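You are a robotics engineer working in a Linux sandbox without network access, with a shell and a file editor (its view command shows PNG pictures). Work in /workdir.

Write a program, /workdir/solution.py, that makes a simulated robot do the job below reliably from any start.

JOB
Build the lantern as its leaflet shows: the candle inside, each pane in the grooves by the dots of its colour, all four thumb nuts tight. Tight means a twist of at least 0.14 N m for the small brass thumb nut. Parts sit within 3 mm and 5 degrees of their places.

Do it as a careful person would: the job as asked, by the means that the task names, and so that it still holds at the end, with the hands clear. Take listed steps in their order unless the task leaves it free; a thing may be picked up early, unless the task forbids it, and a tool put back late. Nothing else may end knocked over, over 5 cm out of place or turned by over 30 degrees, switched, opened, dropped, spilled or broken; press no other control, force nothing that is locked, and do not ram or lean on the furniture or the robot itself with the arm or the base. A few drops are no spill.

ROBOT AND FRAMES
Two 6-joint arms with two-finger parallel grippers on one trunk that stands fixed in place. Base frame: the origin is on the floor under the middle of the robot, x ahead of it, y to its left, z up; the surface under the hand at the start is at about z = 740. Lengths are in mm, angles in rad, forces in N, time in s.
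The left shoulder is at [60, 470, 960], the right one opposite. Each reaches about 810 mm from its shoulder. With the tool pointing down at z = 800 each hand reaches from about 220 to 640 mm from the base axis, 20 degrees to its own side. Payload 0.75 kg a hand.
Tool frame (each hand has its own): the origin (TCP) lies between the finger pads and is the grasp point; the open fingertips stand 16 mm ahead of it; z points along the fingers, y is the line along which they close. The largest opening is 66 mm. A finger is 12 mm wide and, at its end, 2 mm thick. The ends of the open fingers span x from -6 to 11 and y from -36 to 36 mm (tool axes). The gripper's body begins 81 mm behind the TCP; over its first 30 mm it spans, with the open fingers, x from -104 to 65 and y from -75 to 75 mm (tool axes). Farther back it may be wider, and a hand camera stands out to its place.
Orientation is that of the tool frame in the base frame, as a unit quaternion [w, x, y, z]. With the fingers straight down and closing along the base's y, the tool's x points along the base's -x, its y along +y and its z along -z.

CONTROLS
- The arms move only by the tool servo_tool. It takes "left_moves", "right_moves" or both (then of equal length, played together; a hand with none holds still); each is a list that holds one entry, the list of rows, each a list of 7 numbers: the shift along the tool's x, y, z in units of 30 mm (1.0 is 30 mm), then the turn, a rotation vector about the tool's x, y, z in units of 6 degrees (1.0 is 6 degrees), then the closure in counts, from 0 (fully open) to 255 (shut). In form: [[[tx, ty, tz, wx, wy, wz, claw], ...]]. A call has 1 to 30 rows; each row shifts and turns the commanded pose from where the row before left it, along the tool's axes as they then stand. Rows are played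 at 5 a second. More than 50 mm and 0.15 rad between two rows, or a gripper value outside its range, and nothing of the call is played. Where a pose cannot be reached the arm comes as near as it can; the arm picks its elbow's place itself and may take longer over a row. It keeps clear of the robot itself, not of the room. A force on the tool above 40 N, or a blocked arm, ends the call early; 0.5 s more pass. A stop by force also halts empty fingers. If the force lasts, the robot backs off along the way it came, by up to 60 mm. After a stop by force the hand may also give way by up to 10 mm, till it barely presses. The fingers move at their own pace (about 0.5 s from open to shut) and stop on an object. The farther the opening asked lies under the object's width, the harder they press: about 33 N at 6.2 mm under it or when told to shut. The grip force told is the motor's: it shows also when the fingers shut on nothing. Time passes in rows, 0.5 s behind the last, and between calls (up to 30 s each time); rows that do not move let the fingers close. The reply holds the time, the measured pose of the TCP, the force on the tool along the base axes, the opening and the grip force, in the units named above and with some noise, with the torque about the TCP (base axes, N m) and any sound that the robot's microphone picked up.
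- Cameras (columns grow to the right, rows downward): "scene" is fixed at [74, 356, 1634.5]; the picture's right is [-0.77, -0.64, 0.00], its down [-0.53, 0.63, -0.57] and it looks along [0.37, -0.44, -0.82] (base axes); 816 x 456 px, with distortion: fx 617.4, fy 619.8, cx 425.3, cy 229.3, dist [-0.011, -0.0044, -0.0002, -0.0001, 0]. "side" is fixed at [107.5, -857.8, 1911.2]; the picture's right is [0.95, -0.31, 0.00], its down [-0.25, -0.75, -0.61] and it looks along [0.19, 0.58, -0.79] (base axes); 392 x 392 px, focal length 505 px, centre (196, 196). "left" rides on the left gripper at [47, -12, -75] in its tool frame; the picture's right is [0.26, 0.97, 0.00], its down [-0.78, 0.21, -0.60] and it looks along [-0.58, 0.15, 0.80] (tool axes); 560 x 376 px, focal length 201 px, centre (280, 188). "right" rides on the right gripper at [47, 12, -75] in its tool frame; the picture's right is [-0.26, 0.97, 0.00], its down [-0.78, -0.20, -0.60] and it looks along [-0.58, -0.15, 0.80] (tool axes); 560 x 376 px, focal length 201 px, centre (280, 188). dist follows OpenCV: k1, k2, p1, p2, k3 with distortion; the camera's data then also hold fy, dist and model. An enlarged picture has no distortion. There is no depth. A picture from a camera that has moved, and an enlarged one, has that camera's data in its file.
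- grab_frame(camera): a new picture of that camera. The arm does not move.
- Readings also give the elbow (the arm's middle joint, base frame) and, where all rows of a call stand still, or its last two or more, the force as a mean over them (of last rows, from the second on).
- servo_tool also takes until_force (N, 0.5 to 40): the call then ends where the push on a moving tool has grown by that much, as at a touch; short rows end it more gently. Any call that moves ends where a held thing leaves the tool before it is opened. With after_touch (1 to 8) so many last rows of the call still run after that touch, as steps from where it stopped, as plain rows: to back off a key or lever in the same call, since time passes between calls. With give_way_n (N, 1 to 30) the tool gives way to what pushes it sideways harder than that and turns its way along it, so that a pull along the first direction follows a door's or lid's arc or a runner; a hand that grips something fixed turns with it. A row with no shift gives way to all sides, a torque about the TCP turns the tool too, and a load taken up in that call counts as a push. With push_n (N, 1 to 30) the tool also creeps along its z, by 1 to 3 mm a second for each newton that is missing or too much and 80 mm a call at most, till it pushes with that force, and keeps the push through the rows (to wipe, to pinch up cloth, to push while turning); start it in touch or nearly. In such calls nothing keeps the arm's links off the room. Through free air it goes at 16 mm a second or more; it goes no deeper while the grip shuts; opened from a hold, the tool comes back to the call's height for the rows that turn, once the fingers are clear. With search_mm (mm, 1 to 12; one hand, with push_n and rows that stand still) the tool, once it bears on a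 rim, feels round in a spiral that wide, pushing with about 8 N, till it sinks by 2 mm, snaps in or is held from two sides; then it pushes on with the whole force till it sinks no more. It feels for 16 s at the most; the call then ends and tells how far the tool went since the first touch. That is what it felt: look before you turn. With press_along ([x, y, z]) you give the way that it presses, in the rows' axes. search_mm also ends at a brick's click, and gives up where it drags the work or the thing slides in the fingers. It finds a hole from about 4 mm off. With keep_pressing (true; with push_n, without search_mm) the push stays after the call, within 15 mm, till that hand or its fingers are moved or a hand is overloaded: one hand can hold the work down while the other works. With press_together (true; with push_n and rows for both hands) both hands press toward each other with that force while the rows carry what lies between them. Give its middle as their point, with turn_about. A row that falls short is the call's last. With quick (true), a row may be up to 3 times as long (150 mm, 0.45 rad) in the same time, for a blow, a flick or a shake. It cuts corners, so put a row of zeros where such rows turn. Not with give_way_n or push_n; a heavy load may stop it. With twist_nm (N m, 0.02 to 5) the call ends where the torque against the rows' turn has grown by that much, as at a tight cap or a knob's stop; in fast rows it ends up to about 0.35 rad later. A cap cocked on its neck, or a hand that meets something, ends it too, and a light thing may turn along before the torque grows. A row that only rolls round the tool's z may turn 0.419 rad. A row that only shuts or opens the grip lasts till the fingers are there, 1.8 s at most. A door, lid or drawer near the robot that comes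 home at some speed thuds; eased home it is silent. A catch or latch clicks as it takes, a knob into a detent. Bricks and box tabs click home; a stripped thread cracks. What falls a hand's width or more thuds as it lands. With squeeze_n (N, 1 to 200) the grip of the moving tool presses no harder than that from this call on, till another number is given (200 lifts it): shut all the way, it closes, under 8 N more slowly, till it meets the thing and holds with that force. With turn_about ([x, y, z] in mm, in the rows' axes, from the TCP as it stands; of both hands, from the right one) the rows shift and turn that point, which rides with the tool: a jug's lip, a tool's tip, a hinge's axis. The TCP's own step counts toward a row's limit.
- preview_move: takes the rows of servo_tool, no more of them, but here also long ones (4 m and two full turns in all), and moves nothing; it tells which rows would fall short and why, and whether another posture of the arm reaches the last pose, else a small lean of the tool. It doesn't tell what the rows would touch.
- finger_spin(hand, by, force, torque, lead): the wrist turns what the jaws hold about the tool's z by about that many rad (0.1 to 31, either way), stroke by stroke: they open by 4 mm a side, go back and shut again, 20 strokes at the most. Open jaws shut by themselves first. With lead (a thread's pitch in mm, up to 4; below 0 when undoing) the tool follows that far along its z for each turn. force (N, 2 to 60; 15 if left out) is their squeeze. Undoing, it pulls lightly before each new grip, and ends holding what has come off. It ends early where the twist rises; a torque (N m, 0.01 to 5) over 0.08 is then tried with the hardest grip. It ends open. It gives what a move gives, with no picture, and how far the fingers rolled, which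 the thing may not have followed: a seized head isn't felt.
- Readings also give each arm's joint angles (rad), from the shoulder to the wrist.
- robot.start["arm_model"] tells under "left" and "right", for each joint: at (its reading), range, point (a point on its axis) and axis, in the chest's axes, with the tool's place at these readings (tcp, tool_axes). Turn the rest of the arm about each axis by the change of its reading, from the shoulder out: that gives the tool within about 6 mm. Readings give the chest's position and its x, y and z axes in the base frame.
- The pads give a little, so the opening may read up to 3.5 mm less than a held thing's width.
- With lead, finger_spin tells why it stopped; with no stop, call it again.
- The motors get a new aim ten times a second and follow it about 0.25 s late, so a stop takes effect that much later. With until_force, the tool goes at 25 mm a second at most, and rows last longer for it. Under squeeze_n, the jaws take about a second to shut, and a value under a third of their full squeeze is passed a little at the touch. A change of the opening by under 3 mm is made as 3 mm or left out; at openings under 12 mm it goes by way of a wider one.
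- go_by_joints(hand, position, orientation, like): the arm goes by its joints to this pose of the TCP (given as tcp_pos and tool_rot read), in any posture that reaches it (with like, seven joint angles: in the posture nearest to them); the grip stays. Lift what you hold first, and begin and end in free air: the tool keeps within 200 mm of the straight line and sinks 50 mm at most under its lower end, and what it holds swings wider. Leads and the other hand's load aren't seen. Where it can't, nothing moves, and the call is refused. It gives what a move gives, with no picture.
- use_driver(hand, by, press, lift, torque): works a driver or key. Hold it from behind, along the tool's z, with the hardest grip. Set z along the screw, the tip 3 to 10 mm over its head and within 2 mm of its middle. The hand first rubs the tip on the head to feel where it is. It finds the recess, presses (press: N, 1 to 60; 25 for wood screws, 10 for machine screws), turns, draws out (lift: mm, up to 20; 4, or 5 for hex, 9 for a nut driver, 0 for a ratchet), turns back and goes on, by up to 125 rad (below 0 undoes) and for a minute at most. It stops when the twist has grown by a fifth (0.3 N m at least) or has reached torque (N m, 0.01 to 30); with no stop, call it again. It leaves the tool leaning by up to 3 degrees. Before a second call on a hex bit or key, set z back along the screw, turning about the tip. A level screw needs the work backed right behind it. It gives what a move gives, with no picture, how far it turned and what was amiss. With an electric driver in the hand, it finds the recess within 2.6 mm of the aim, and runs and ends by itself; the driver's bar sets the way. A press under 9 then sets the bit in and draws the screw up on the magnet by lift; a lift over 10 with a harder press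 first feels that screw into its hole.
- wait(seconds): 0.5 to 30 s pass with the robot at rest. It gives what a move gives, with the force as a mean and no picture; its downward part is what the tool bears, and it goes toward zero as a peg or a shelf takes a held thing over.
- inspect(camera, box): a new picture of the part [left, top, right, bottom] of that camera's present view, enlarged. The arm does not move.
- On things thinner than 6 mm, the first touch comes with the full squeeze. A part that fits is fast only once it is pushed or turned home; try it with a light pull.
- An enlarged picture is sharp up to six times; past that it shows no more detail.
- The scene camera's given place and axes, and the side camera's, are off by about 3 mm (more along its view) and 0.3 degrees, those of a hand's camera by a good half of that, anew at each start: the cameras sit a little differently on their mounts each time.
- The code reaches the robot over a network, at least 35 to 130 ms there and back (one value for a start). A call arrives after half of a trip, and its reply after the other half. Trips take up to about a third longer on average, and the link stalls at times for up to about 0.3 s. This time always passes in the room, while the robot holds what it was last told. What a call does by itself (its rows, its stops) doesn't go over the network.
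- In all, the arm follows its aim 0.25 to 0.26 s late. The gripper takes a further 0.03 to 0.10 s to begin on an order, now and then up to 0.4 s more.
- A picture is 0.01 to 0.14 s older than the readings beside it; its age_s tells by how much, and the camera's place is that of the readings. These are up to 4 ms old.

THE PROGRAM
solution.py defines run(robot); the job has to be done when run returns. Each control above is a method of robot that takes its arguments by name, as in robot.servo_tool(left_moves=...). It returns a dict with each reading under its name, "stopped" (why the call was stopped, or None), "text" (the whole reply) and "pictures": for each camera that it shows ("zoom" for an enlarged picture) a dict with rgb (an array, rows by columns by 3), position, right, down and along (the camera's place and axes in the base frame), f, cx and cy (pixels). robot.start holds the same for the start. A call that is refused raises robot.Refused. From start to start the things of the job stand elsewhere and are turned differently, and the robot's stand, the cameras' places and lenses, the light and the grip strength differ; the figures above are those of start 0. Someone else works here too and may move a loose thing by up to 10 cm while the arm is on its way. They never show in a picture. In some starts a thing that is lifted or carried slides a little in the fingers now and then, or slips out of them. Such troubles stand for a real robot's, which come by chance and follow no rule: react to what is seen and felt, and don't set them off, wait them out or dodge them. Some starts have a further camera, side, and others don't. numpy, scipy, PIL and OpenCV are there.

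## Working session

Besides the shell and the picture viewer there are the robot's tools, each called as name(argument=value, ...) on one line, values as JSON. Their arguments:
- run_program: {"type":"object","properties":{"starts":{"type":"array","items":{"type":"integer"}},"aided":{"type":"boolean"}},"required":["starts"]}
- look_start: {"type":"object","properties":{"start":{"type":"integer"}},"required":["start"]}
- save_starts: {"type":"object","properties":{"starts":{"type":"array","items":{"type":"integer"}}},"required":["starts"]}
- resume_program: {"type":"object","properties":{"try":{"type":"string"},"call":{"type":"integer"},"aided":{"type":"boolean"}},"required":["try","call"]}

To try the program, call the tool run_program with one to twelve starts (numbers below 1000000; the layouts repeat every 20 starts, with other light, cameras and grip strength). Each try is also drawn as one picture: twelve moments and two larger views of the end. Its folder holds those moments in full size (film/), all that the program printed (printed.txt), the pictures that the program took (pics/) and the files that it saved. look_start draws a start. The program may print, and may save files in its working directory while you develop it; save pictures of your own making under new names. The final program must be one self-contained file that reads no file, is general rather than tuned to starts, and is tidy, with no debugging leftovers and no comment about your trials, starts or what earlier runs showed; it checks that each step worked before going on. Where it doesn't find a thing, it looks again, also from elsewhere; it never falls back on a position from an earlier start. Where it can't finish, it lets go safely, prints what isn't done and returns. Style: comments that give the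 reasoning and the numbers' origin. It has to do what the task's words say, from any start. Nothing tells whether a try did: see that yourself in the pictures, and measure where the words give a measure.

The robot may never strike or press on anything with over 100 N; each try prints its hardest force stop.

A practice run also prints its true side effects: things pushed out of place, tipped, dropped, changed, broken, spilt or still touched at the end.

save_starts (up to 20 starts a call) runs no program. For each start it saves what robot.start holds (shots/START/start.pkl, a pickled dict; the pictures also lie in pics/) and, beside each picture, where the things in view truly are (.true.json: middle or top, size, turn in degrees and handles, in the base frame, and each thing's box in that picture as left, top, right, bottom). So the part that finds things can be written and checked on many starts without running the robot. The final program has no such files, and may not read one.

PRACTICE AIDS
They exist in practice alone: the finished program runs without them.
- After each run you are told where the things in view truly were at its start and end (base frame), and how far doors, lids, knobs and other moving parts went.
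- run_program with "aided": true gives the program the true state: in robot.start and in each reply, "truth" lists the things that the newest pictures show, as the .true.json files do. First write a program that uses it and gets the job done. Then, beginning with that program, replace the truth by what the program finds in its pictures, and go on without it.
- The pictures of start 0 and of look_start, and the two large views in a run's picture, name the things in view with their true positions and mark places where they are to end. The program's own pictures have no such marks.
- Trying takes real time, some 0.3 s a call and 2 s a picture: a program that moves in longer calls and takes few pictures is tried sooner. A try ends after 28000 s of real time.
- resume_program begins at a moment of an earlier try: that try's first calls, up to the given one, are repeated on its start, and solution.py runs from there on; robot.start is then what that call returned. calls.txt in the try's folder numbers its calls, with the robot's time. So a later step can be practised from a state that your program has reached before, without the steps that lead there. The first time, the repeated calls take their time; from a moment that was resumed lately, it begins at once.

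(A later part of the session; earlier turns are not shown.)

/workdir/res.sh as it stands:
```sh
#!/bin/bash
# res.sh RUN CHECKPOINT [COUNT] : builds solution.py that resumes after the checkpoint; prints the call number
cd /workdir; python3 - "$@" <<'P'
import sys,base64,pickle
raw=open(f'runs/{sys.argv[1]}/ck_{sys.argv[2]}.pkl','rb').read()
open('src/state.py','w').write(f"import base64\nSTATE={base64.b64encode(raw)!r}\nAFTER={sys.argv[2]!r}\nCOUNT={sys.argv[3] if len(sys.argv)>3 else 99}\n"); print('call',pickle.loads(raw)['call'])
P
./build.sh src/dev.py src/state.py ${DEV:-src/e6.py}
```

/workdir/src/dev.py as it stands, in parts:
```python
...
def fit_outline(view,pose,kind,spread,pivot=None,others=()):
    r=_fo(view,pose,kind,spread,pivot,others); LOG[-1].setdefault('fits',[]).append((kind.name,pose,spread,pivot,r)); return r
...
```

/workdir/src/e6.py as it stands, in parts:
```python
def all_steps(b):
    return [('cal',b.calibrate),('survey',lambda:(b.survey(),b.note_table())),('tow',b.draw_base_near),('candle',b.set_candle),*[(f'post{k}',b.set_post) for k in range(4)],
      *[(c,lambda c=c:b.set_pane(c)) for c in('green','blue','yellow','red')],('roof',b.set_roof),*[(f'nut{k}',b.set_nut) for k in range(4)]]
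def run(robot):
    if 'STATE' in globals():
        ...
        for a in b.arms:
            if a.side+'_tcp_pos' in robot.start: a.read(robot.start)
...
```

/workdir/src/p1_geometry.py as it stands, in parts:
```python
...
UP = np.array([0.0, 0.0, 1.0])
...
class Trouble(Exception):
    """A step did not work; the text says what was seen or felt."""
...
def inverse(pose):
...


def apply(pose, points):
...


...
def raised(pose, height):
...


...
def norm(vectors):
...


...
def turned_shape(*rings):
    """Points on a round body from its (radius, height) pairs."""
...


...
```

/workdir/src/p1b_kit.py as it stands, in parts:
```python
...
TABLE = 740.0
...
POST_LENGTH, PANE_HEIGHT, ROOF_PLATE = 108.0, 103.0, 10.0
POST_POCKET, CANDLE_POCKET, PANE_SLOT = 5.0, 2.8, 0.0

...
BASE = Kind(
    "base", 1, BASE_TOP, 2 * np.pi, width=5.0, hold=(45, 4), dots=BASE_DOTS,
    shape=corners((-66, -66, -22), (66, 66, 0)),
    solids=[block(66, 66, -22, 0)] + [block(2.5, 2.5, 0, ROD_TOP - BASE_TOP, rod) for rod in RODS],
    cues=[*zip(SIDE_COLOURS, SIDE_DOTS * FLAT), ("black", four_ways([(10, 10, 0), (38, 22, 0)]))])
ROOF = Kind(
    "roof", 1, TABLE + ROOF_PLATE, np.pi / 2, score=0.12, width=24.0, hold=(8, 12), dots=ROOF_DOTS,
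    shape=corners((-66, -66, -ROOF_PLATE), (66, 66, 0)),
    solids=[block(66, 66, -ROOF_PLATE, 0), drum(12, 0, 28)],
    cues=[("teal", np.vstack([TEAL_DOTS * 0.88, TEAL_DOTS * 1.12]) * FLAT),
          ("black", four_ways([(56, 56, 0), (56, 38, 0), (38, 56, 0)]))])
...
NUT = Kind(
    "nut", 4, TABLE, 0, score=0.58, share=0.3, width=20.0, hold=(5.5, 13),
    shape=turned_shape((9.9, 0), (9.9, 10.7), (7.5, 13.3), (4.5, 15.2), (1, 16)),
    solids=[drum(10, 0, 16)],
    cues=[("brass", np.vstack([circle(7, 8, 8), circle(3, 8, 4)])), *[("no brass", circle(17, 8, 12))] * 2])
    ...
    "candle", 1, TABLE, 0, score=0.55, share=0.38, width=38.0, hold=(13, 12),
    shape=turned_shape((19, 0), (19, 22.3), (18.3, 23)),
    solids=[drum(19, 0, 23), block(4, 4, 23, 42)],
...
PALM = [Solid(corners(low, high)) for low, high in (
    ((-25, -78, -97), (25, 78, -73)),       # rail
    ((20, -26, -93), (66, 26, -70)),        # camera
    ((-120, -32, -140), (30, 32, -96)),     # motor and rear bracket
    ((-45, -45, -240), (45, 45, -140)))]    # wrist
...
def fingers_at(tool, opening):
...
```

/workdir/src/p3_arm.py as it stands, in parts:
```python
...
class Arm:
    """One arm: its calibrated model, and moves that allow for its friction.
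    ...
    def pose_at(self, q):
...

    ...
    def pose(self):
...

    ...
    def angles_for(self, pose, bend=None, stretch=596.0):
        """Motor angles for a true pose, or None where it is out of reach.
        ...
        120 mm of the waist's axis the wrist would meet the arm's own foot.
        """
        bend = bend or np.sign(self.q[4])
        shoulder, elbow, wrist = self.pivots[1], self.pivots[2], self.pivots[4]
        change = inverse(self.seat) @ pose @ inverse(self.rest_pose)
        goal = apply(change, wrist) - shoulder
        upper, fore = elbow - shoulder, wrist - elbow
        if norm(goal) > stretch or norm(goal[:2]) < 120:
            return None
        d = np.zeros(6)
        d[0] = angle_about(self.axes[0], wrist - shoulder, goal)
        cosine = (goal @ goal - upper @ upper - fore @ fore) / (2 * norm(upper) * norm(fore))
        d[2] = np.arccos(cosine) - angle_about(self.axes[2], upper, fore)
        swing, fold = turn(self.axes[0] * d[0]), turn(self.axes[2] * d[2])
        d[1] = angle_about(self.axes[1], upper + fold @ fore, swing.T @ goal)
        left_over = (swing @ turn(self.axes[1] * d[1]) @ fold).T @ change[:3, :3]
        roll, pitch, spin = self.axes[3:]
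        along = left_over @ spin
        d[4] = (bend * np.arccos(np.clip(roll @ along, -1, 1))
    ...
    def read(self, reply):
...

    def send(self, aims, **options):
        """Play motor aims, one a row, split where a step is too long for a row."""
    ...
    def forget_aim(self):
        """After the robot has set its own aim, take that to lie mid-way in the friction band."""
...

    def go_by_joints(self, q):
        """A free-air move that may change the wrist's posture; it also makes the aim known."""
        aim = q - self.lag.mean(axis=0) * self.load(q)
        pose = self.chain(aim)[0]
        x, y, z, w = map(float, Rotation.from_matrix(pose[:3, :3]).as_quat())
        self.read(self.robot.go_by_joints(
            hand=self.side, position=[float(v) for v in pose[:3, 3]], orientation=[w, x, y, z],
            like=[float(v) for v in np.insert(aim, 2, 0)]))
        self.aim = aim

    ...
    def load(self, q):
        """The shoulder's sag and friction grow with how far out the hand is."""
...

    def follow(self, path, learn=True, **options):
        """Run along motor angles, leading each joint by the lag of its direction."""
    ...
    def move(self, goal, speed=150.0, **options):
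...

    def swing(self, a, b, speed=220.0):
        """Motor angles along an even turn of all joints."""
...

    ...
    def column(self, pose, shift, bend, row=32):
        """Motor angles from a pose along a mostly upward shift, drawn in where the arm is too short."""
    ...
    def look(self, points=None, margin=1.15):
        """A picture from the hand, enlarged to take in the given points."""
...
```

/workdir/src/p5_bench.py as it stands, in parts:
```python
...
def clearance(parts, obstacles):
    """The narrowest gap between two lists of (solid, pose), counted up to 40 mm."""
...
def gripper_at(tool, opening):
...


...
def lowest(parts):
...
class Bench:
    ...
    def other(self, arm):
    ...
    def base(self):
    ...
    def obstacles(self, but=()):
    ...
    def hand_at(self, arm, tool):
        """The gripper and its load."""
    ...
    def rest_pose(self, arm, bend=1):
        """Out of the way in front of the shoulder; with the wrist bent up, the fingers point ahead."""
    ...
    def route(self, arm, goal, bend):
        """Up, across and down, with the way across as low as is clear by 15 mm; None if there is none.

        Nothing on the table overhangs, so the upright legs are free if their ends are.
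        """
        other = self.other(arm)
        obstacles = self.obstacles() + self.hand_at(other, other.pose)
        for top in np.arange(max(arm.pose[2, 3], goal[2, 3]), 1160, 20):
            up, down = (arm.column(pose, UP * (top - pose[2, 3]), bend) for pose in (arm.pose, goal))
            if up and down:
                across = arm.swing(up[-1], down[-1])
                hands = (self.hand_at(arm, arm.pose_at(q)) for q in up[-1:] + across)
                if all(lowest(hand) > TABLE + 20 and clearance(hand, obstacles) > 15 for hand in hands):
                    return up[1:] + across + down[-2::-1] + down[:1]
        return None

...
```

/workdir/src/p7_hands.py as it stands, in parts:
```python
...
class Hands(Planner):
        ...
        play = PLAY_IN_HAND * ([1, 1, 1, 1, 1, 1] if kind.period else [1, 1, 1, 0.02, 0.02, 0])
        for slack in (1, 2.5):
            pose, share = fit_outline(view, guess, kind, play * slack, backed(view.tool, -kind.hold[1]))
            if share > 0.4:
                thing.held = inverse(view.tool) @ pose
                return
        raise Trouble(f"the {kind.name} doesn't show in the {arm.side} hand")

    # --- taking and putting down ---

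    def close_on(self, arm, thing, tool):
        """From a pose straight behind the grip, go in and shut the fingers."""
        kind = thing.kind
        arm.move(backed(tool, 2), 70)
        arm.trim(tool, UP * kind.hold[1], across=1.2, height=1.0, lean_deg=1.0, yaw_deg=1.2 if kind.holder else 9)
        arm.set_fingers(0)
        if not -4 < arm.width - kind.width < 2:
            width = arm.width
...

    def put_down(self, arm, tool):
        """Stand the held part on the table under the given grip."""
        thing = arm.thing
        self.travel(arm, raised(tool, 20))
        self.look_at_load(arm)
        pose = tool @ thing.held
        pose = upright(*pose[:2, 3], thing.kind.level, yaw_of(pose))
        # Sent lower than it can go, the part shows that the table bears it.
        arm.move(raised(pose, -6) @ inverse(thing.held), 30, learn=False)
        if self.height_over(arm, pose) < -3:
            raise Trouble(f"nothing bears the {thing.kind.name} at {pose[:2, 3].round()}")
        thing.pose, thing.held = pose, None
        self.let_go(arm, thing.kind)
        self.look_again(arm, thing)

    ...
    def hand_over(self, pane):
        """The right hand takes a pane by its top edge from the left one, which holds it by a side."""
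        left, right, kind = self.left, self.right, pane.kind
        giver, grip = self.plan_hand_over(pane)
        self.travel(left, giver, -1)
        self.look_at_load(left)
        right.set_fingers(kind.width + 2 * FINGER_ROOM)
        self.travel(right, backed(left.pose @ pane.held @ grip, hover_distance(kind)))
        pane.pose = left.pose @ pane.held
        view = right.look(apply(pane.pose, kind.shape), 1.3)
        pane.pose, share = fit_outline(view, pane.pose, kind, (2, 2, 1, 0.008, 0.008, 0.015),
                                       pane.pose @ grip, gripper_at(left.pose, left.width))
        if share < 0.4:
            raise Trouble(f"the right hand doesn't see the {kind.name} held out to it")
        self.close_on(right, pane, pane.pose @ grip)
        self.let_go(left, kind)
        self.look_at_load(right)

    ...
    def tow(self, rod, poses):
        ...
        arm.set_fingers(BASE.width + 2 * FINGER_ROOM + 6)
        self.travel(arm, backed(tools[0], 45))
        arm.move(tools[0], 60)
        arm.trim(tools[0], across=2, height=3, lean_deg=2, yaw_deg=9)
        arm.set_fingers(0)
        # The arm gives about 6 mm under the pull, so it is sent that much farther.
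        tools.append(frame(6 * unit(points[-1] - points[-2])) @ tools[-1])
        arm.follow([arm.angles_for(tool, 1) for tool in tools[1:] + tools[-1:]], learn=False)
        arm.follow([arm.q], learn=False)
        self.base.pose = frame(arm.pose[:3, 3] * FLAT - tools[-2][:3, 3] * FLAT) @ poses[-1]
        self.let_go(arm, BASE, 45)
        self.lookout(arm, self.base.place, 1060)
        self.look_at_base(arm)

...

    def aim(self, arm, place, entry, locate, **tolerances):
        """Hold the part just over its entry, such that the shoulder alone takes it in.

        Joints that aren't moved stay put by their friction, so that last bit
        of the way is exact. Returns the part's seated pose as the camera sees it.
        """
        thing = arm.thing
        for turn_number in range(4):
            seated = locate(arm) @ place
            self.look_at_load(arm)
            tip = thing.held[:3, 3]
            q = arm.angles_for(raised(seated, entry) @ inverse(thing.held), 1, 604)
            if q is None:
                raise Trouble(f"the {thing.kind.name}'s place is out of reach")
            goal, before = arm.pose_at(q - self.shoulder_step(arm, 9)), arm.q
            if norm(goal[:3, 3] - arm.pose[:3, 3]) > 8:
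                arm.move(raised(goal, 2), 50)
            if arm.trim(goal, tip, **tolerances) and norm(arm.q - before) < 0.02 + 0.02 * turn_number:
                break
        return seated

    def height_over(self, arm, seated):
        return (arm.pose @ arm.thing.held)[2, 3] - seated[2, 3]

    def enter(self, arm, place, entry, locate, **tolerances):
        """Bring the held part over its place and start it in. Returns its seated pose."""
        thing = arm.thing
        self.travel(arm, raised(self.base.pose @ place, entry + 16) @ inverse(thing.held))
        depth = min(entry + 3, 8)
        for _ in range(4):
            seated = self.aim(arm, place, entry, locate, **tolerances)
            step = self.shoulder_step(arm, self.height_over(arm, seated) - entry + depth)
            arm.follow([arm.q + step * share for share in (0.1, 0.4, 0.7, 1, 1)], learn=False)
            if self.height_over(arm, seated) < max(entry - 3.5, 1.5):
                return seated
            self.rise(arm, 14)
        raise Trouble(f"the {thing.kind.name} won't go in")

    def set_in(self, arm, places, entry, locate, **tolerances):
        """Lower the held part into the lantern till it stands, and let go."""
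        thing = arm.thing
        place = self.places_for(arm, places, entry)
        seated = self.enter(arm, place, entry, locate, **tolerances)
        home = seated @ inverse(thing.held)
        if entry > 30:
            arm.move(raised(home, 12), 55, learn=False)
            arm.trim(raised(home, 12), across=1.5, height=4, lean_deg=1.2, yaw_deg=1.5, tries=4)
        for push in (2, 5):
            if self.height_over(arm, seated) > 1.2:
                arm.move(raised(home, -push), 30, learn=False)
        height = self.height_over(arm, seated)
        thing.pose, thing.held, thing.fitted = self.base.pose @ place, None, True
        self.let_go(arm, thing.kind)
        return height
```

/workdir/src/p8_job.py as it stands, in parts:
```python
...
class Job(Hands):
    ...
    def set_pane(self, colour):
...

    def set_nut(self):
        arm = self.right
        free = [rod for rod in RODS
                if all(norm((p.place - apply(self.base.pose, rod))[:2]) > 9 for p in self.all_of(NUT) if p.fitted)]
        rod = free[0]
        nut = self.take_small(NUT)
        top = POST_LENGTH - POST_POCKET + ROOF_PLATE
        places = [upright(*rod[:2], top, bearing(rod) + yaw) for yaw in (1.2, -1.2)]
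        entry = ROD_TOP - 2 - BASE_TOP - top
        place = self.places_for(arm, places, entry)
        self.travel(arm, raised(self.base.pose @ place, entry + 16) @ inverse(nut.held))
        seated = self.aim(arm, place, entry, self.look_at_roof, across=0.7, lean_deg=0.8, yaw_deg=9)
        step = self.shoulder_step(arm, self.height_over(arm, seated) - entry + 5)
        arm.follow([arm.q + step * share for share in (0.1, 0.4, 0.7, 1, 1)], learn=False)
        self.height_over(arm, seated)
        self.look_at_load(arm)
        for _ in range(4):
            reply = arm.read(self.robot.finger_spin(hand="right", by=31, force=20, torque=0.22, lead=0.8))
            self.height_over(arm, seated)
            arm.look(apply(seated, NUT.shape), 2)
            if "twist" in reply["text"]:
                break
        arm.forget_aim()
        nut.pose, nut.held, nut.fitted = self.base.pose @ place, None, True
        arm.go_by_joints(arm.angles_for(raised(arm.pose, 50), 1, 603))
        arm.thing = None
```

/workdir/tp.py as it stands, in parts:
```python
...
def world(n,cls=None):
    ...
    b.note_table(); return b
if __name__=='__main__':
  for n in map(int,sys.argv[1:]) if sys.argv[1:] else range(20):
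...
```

```bash
cd /workdir && cut -c1-170 runs/012_start23/note.txt | grep -v '^ ' | tail -9; tail -3 runs/012_start23/calls.txt | cut -c1-300; echo; sed -n '/checkpoint post2/,$p' runs/012_start31/note.txt | cut -c1-170 | grep -v '^ '; grep -h -- '-> [-0-9]' runs/012_start{20,31}/note.txt | grep -v trim | tr '\n' ' '
```

```text
[129|65] plan_ferry nut [393. -76.] right 0 [ 300. -412.]
[132|66] look_again nut [393.  -75.6] moved 0.1 [0.71]
[137|66] trim [ 1.2  0.5 -0.6  0.3 -0.1  0.1] -> [-0.4  0.2  0.9  0.1  0.1 -0.1] 4 True
[140|67] look_at_load nut at [-1.   0.1 13.3] foot [-1.   0.1 18.8] lean [ 0.2 -0.3] w 18.8 [0.87]
[142|68] look_at_load nut at [-1.  -0.1 13.4] foot [-1.1 -0.  18.9] lean [ 0.2 -0.3] w 18.8 [0.84]
[143|68] height_over -2.2 off [ 2.1 -1.1 -2.2 -0.  -0.7 -0.1] F [-0.7, -1.7, 29.8]
[144|68] servo_tool ["right joints allow a turn about the tool's z of: [3.142, -2.793]", 'stops so far: 1, the hardest at 40 N', 'stopped in row 1 (right hand): the force
Traceback (most recent call last):
<run_path>.Trouble: the right arm was stopped: stopped in row 1 (right hand): the force on the tool passed its limit at 40 N (the readings are from after the stop); the c
142 248.0 s inspect
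143 250.4 s servo_tool
144 251.2 s servo_tool

[229|87] == checkpoint post2 clock 367.8
[232|88] look_again post [ 495.2 -524.8] moved 0.2 [0.8, 0.8, 0.38]
[235|88] trim [ 0.3  2.  -2.9 -0.1 -0.1 -0. ] -> [ 0.7  0.4  0.3  0.   0.2 -0.1] 2 True
[238|89] look_at_load post at [-0.3  0.6 -1.3] foot [ 0.1  0.5 76.7] lean [-0.3  0. ] w 16.8 [0.81]
[240|90] look_at_base [ 427.8 -160.7  761.2   -0.     0.2  160.1] [86]
[241|91] look_at_load post at [-1.   0.4  1.4] foot [ 1.   0.3 79.4] lean [-1.5  0.1] w 16.8 [0.77]
[243|91] trim [ 1.1  2.  -4.3  1.9 -1.4  0.1] -> [ 0.5 -0.1  0.7  0.3  0.4  0.1] 2 True
[244|92] look_at_base [ 427.8 -161.1  762.    -0.     0.   160.1] [86]
[245|93] look_at_load post at [-0.9  0.5  1.4] foot [ 1.1  0.5 79.4] lean [-1.5 -0. ] w 16.8 [0.75]
[245|93] trim [ 0.3 -0.5  1.4  0.4  0.2 -0.2] -> [ 0.3 -0.5  1.4  0.4  0.2 -0.2] 0 True
[245|93] height_over 132.6 off [ -0.4  -1.7 132.6  -0.8   0.9   0.2] F [-0.2, -1.1, 2.1]
[246|93] height_over 116.2 off [  1.    0.7 116.2   1.1   0.2   0.3] F [-0.9, -2.0, 4.7]
[247|93] trim [ 1.1  0.4  1.1  0.3 -0.2 -0. ] -> [ 1.1  0.4  1.1  0.3 -0.2 -0. ] 0 True
[247|93] height_over 10.9 off [ 1.   1.2 10.9  0.3 -0.1  0. ] F [3.1, 2.0, 4.8]
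[248|93] height_over 1.2 off [-0.   0.2  1.2 -0.   0.2 -0.1] F [1.6, 0.1, 17.1]
[249|93] height_over 1.2 off [-0.1 -0.   1.2 -0.1  0.1 -0. ] F [-3.5, -3.4, 19.2]
[251|93] post3 -> 1.218747444671635
[251|93] == checkpoint post3 clock 400.5
[257|94] look_again green pane [446.2  76.4] moved 0.8 [0.91]
[261|94] trim [ 2.7  0.1  0.8  0.2 -0.3  0.1] -> [-0.2 -0.   0.9 -0.1 -0.2  0.1] 3 True
[264|95] look_at_load green pane at [-37.4   0.1  20.5] foot [49.7 -0.3 53.3] lean [-69.4   0.7] w 1.6 [0.84]
[264|95] plan_hand_over [306.5  27.2 797.   -0.    0.  -63.8] [  8.   0.  93.   0. 180.   0.]
[266|96] look_at_load green pane at [-37.4   0.1  20. ] foot [49.5 -0.2 53.1] lean [-69.2   0.6] w 1.6 [0.83]
[273|97] trim [-1.9  1.6  1.4  0.4 -0.3  0.2] -> [ 0.8 -0.5 -0.5  0.4 -0.4 -0. ] 3 True
[277|98] look_at_load green pane at [7.2 0.1 1.6] foot [ 6.3  0.4 94.6] lean [ 0.6 -0.2] w 1.6 [0.83]
Traceback (most recent call last):
<run_path>.Trouble: the left hand has no free way to [ 470.  290. 1030.]
[180|81] candle -> -0.29942618136760757 [202|87] post0 -> 0.2493788419002385 [228|93] post1 -> 0.47726022861161255 [247|99] post2 -> 0.5973406967282244 [269|105] post3 -> 0.6226804969421664 [146|65] candle -> 0.4738375740014362 [173|71] post0 -> 0.9853244118796738 [196|77] post1 -> 0.890202259571538 [229|87] post2 -> 1.2829521656032057 [251|93] post3 -> 1.218747444671635 
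```

```bash
cd /workdir && python3 - <<'E'
p='src/p1b_kit.py'; s=open(p).read()
s=s.replace("POST_POCKET, CANDLE_POCKET, PANE_SLOT = 5.0, 2.8, 0.0","POST_POCKET, CANDLE_POCKET, PANE_SLOT = 4.0, 4.0, 0.0")
s=s.replace("turned_shape((19, 0), (19, 22.3), (18.3, 23))","turned_shape((19, 0), (19, 23.3), (18.3, 24))")
open(p,'w').write(s)
p='src/p3_arm.py'; s=open(p).read()
s=s.replace('''    def go_by_joints(''','''    def relax(self):
        """Stop pushing: friction then holds every joint where it is."""
        self.send([self.q - self.lag.mean(axis=0) * self.load(self.q)] * 2)

    def go_by_joints(''')
open(p,'w').write(s)
p='src/p5_bench.py'; s=open(p).read()
a=s.index("        for top in np.arange(max(arm.pose"); b=s.index("        return None\n\n    def travel")
s=s[:a]+'''        for top in np.arange(min(arm.pose[2, 3], goal[2, 3]), 1160, 20):
            up, down = (arm.column(pose, UP * max(top - pose[2, 3], 0), bend) for pose in (arm.pose, goal))
            if up and down:
                hands = (self.hand_at(arm, arm.pose_at(q)) for q in up[-1:] + arm.swing(up[-1], down[-1], 100))
                if all(lowest(hand) > TABLE + 20 and clearance(hand, obstacles) > 15 for hand in hands):
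                    return up[1:] + arm.swing(up[-1], down[-1]) + down[-2::-1] + down[:1]
'''+s[b:]
open(p,'w').write(s)
p='src/p7_hands.py'; s=open(p).read()
s=s.replace('''        # Sent lower than it can go, the part shows that the table bears it.
        arm.move(raised(pose, -6) @ inverse(thing.held), 30, learn=False)
        if self.height_over(arm, pose) < -3:
            raise Trouble(f"nothing bears the {thing.kind.name} at {pose[:2, 3].round()}")
''','''        arm.move(raised(pose, 2) @ inverse(thing.held), 40)
        self.stand_on(arm, pose)
''')
s=s.replace('''    def put_down(''','''    def height_over(self, arm, seated):
        return (arm.pose @ arm.thing.held)[2, 3] - seated[2, 3]

    def stand_on(self, arm, seated):
        """Lower the held part in small steps till the arm stays behind: something bears it then.

        A step is 6 mrad at the shoulder, which makes the push 7 to 20 N. Tells how high the part stands.
        """
        step = 0.006 * norm((arm.pose[:3, 3] - arm.shoulder)[:2])
        sent = height = self.height_over(arm, seated)
        while height - sent < 1.3 * step:
            if height < -4.5:
                raise Trouble(f"nothing bears the {arm.thing.kind.name} at {seated[:2, 3].round()}")
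            sent -= step
            arm.move(raised(seated, sent) @ inverse(arm.thing.held), learn=False)
            height = self.height_over(arm, seated)
        arm.relax()
        return height

    def put_down(''')
a=s.index("    def height_over(",s.index("def aim(")); b=s.index("    def enter(")
s=s[:a]+s[b:]
s=s.replace("        arm.follow([arm.q], learn=False)\n","        arm.relax()\n")
s=s.replace('''        for push in (2, 5):
            if self.height_over(arm, seated) > 1.2:
                arm.move(raised(home, -push), 30, learn=False)
        height = self.height_over(arm, seated)
''','''        if self.height_over(arm, seated) > 3:
            arm.move(raised(home, 1), 30, learn=False)
        height = self.stand_on(arm, seated)
''')
open(p,'w').write(s)
E
./res.sh 012_start31 post3
```

```text
call 251
```

resume_program(try="012_start31", call=251)

```text
start 31: the program ran to its end; ended at 444 s after 24 calls; force stops 0; side effects: lantern green is still touched; picture: runs/013_start31/film.png
truly, at the start (base frame, mm): weighted lantern base middle [444.0, -164.0, 812.0], turned 170.0 degrees; grooved post middle [485.0, -372.0, 800.0], turned -87.0 degrees; grooved post middle [488.0, -424.0, 800.0], turned -87.0 degrees; grooved post middle [491.0, -476.0, 800.0], turned -87.0 degrees; grooved post middle [494.0, -528.0, 800.0], turned -87.0 degrees; red pane middle [435.0, 121.0, 798.0], turned 16.0 degrees; yellow pane middle [422.0, 169.0, 798.0], turned 16.0 degrees; blue pane middle [462.0, 25.0, 798.0], turned 16.0 degrees; green pane middle [448.0, 73.0, 798.0], turned 16.0 degrees; battery candle middle [314.0, -27.0, 761.0], turned 140.0 degrees; lantern roof middle [332.0, -504.0, 759.0], turned -85.0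 degrees; small brass thumb nut middle [316.0, -188.0, 748.0], turned -57.0 degrees; small brass thumb nut middle [297.0, -398.0, 748.0], turned 132.0 degrees; small brass thumb nut middle [372.0, -271.0, 748.0], turned -33.0 degrees; small brass thumb nut middle [484.0, -287.0, 748.0], turned 120.0 degrees; pane holder middle [442.0, 97.0, 753.0], turned -74.0 degrees
truly, at the end (base frame, mm): weighted lantern base middle [429.0, -164.0, 812.0], turned 160.0 degrees; grooved post middle [457.0, -224.0, 812.0], turned -21.0 degrees; grooved post middle [489.0, -136.0, 812.0], turned -110.0 degrees; grooved post middle [401.0, -103.0, 812.0], turned -110.0 degrees; grooved post middle [369.0, -192.0, 812.0], turned -19.0 degrees; red pane middle [435.0, 121.0, 798.0], turned 16.0 degrees; yellow pane middle [422.0, 169.0, 798.0], turned 16.0 degrees; blue pane middle [462.0, 25.0, 798.0], turned 16.0 degrees; green pane middle [312.0, 21.0, 853.0], turned -64.0 degrees; battery candle middle [429.0, -164.0, 779.0], turned 151.0 degrees; lantern roof middle [332.0, -504.0, 759.0], turned -85.0 degrees; small brass thumb nut middle [316.0, -188.0, 748.0], turned -57.0 degrees; small brass thumb nut middle [297.0, -398.0, 748.0], turned 132.0 degrees; small brass thumb nut middle [372.0, -271.0, 748.0], turned -33.0 degrees; small brass thumb nut middle [484.0, -287.0, 748.0], turned 120.0 degrees; pane holder middle [442.0, 97.0, 753.0], turned -74.0 degrees
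green Trouble('the left hand has no free way to [ 470.  290. 1030.]')
```

```bash
cd /workdir && cat > fk.py <<'E'
"""kinematic dry run of the whole job on the true layouts"""
from tp import *
import ld, traceback
B=[None]; WORST={}; STAGE=['']; TIME=[0]
def check(arm,path):
    b=B[0]; other=b.other(arm)
    for q in path[::2]+path[-1:]:
        tool=arm.pose_at(q); skip=[t for t in b.things if norm((t.place-tool[:3,3])[:2])<(75 if t.kind is BASE and STAGE[0]=='tow' else 22)]
        g=clearance([(s,tool) for s in PALM],b.obstacles()+gripper_at(other.pose,other.width)); g=min(g,clearance(fingers_at(tool,arm.width),b.obstacles(skip+[t for t in b.things if t.kind.name.endswith('pane') or t.kind is ROOF])))
        if STAGE[0]!='towing' and g<WORST.get(STAGE[0],(3,))[0]: WORST[STAGE[0]]=(round(float(g)),arm.side[0],tool[:3,3].round().tolist())
def follow(s,path,learn=True,**k):
    if path is None or any(q is None for q in path): raise Trouble('no path')
    check(s,path); s.q=path[-1].copy(); TIME[0]+=len(path)/5+.6
def trim(s,goal,*a,**k):
    q=s.angles_for(goal,None,605); assert q is not None,'trim'; s.q=q; TIME[0]+=3; return True
def fingers(s,o,squeeze=200):
    s.opening=o; s.width=o or min(B[0].things,key=lambda t:norm(t.place-s.pose[:3,3]) if t.kind is not BASE else 999).kind.width if o or s.next is None else s.next.width
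def gbj(s,q): s.q=q.copy(); TIME[0]+=3
Arm.follow,Arm.trim,Arm.set_fingers,Arm.go_by_joints,Arm.relax,Arm.next=follow,trim,fingers,gbj,lambda s:None,None
Arm.look=lambda s,*a,**k:None
class FJ(Job):
    def look_again(s,arm,t,*a): return 0
    def look_at_base(s,arm,*a): return s.base.pose
    look_at_roof=look_at_base
    def look_at_load(s,arm): pass
    def look_at_offer(s,pane,*a): pane.pose=s.left.pose@pane.held
    def check_seat(s,*a): pass
    def stand_on(s,arm,seated): arm.move(seated@inverse(arm.thing.held)); return 0
    def close_on(s,arm,t,tool): arm.next=t.kind; super().close_on(arm,t,tool)
    def tow(s,rod,poses):
        STAGE[0]='towing'; s.right.next=BASE; super().tow(rod,poses); STAGE[0]='tow'
    def tighten(s,arm,*a): arm.thing.pose=arm.pose@arm.thing.held
    def ferry(s,t,*a,**k): COUNT[0]+=1; super().ferry(t,*a,**k)
COUNT=[0]
def dry(n,edit=None):
    b=B[0]=world(n,FJ); WORST.clear(); TIME[0]=0; COUNT[0]=0; t0=time.time()
    if edit: edit(b)
    for a in b.arms: a.q=a.angles_for(b.rest_pose(a),1)
    steps=[('tow',b.draw_base_near),('candle',b.set_candle),*[(f'post{k}',b.set_post) for k in range(4)],*[(c,lambda c=c:b.set_pane(c)) for c in('green','blue','yellow','red')],('roof',b.set_roof),*[(f'nut{k}',b.set_nut) for k in range(4)]]
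    msg='ok'
    try:
        for name,f in steps: STAGE[0]=name; f()
    except Exception as e: msg=f'!! {STAGE[0]} {e!r} '+' '.join(f.name for f in traceback.extract_tb(e.__traceback__)[2:])
    print(n,msg,f'ferries {COUNT[0]} sim {TIME[0]:.0f} cpu {time.time()-t0:.0f}',WORST,flush=True); return b
if __name__=='__main__':
    for n in map(int,sys.argv[1:]): dry(n)
E
python3 - <<'E'
p='/workdir/src/p7_hands.py'; s=open(p).read()
s=s.replace('''        pane.pose = left.pose @ pane.held
        view = right.look(apply(pane.pose, kind.shape), 1.3)
        pane.pose, share = fit_outline(view, pane.pose, kind, (2, 2, 1, 0.008, 0.008, 0.015),
                                       pane.pose @ grip, gripper_at(left.pose, left.width))
        if share < 0.4:
            raise Trouble(f"the right hand doesn't see the {kind.name} held out to it")
''','''        self.look_at_offer(pane, grip)
''')
s=s.replace('''    # --- taking and putting down ---
''','''    def look_at_offer(self, pane, grip):
        """Measure with the right hand's camera where the left hand holds a pane."""
        guess = self.left.pose @ pane.held
        view = self.right.look(apply(guess, pane.kind.shape), 1.3)
        pane.pose, share = fit_outline(view, guess, pane.kind, (2, 2, 1, 0.008, 0.008, 0.015),
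                                       guess @ grip, gripper_at(self.left.pose, self.left.width))
        if share < 0.4:
            raise Trouble(f"the right hand doesn't see the {pane.kind.name} held out to it")

    # --- taking and putting down ---
''')
open(p,'w').write(s)
p='/workdir/src/p8_job.py'; s=open(p).read()
a=s.index("        self.height_over(arm, seated)\n        self.look_at_load(arm)\n"); b=s.index("        nut.pose, nut.held, nut.fitted")
s=s[:a]+"        self.tighten(arm, seated)\n"+s[b:]
s=s.replace('''    def set_nut(self):''','''    def tighten(self, arm, seated):
        self.height_over(arm, seated)
        self.look_at_load(arm)
        for _ in range(4):
            reply = arm.read(self.robot.finger_spin(hand="right", by=31, force=20, torque=0.22, lead=0.8))
            self.height_over(arm, seated)
            arm.look(apply(seated, NUT.shape), 2)
            if "twist" in reply["text"]:
                break
        arm.forget_aim()

    def set_nut(self):''')
open(p,'w').write(s)
E
python3 fk.py 11
```

```text
11 ok ferries 4 sim 625 cpu 28 {'nut0': (2, 'r', [311.0, -187.0, 773.0])}
```

```bash
cd /workdir && ls src && wc -l src/*.py && cat build.sh res.sh bk.sh
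```

```text
dev.py
e1.py
e2.py
e3.py
e4.py
e5.py
e6.py
p1_geometry.py
p1b_kit.py
p2_view.py
p3_arm.py
p4_calibrate.py
p5_bench.py
p6_plan.py
p7_hands.py
p8_job.py
state.py
v0.py
x0.py
    77 src/dev.py
    38 src/e1.py
    31 src/e2.py
    14 src/e3.py
    60 src/e4.py
     8 src/e5.py
    10 src/e6.py
   148 src/p1_geometry.py
   144 src/p1b_kit.py
   258 src/p2_view.py
   305 src/p3_arm.py
   118 src/p4_calibrate.py
   221 src/p5_bench.py
   186 src/p6_plan.py
   262 src/p7_hands.py
   167 src/p8_job.py
     4 src/state.py
    74 src/v0.py
    80 src/x0.py
  2205 total
#!/bin/bash
# build.sh [dev files...]
cd /workdir; cat $(ls src/p*.py | LC_ALL=C sort -t_ -k1,1) "$@" > solution.py
#!/bin/bash
# res.sh RUN CHECKPOINT [COUNT] : builds solution.py that resumes after the checkpoint; prints the call number
cd /workdir; python3 - "$@" <<'P'
import sys,base64,pickle
raw=open(f'runs/{sys.argv[1]}/ck_{sys.argv[2]}.pkl','rb').read()
open('src/state.py','w').write(f"import base64\nSTATE={base64.b64encode(raw)!r}\nAFTER={sys.argv[2]!r}\nCOUNT={sys.argv[3] if len(sys.argv)>3 else 99}\n"); print('call',pickle.loads(raw)['call'])
P
./build.sh src/dev.py src/state.py ${DEV:-src/e6.py}
#!/bin/bash
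mkdir -p /workdir/backup; tar czf /workdir/backup/src_$(date +%d_%H%M)_$1.tgz -C /workdir src ld.py
```

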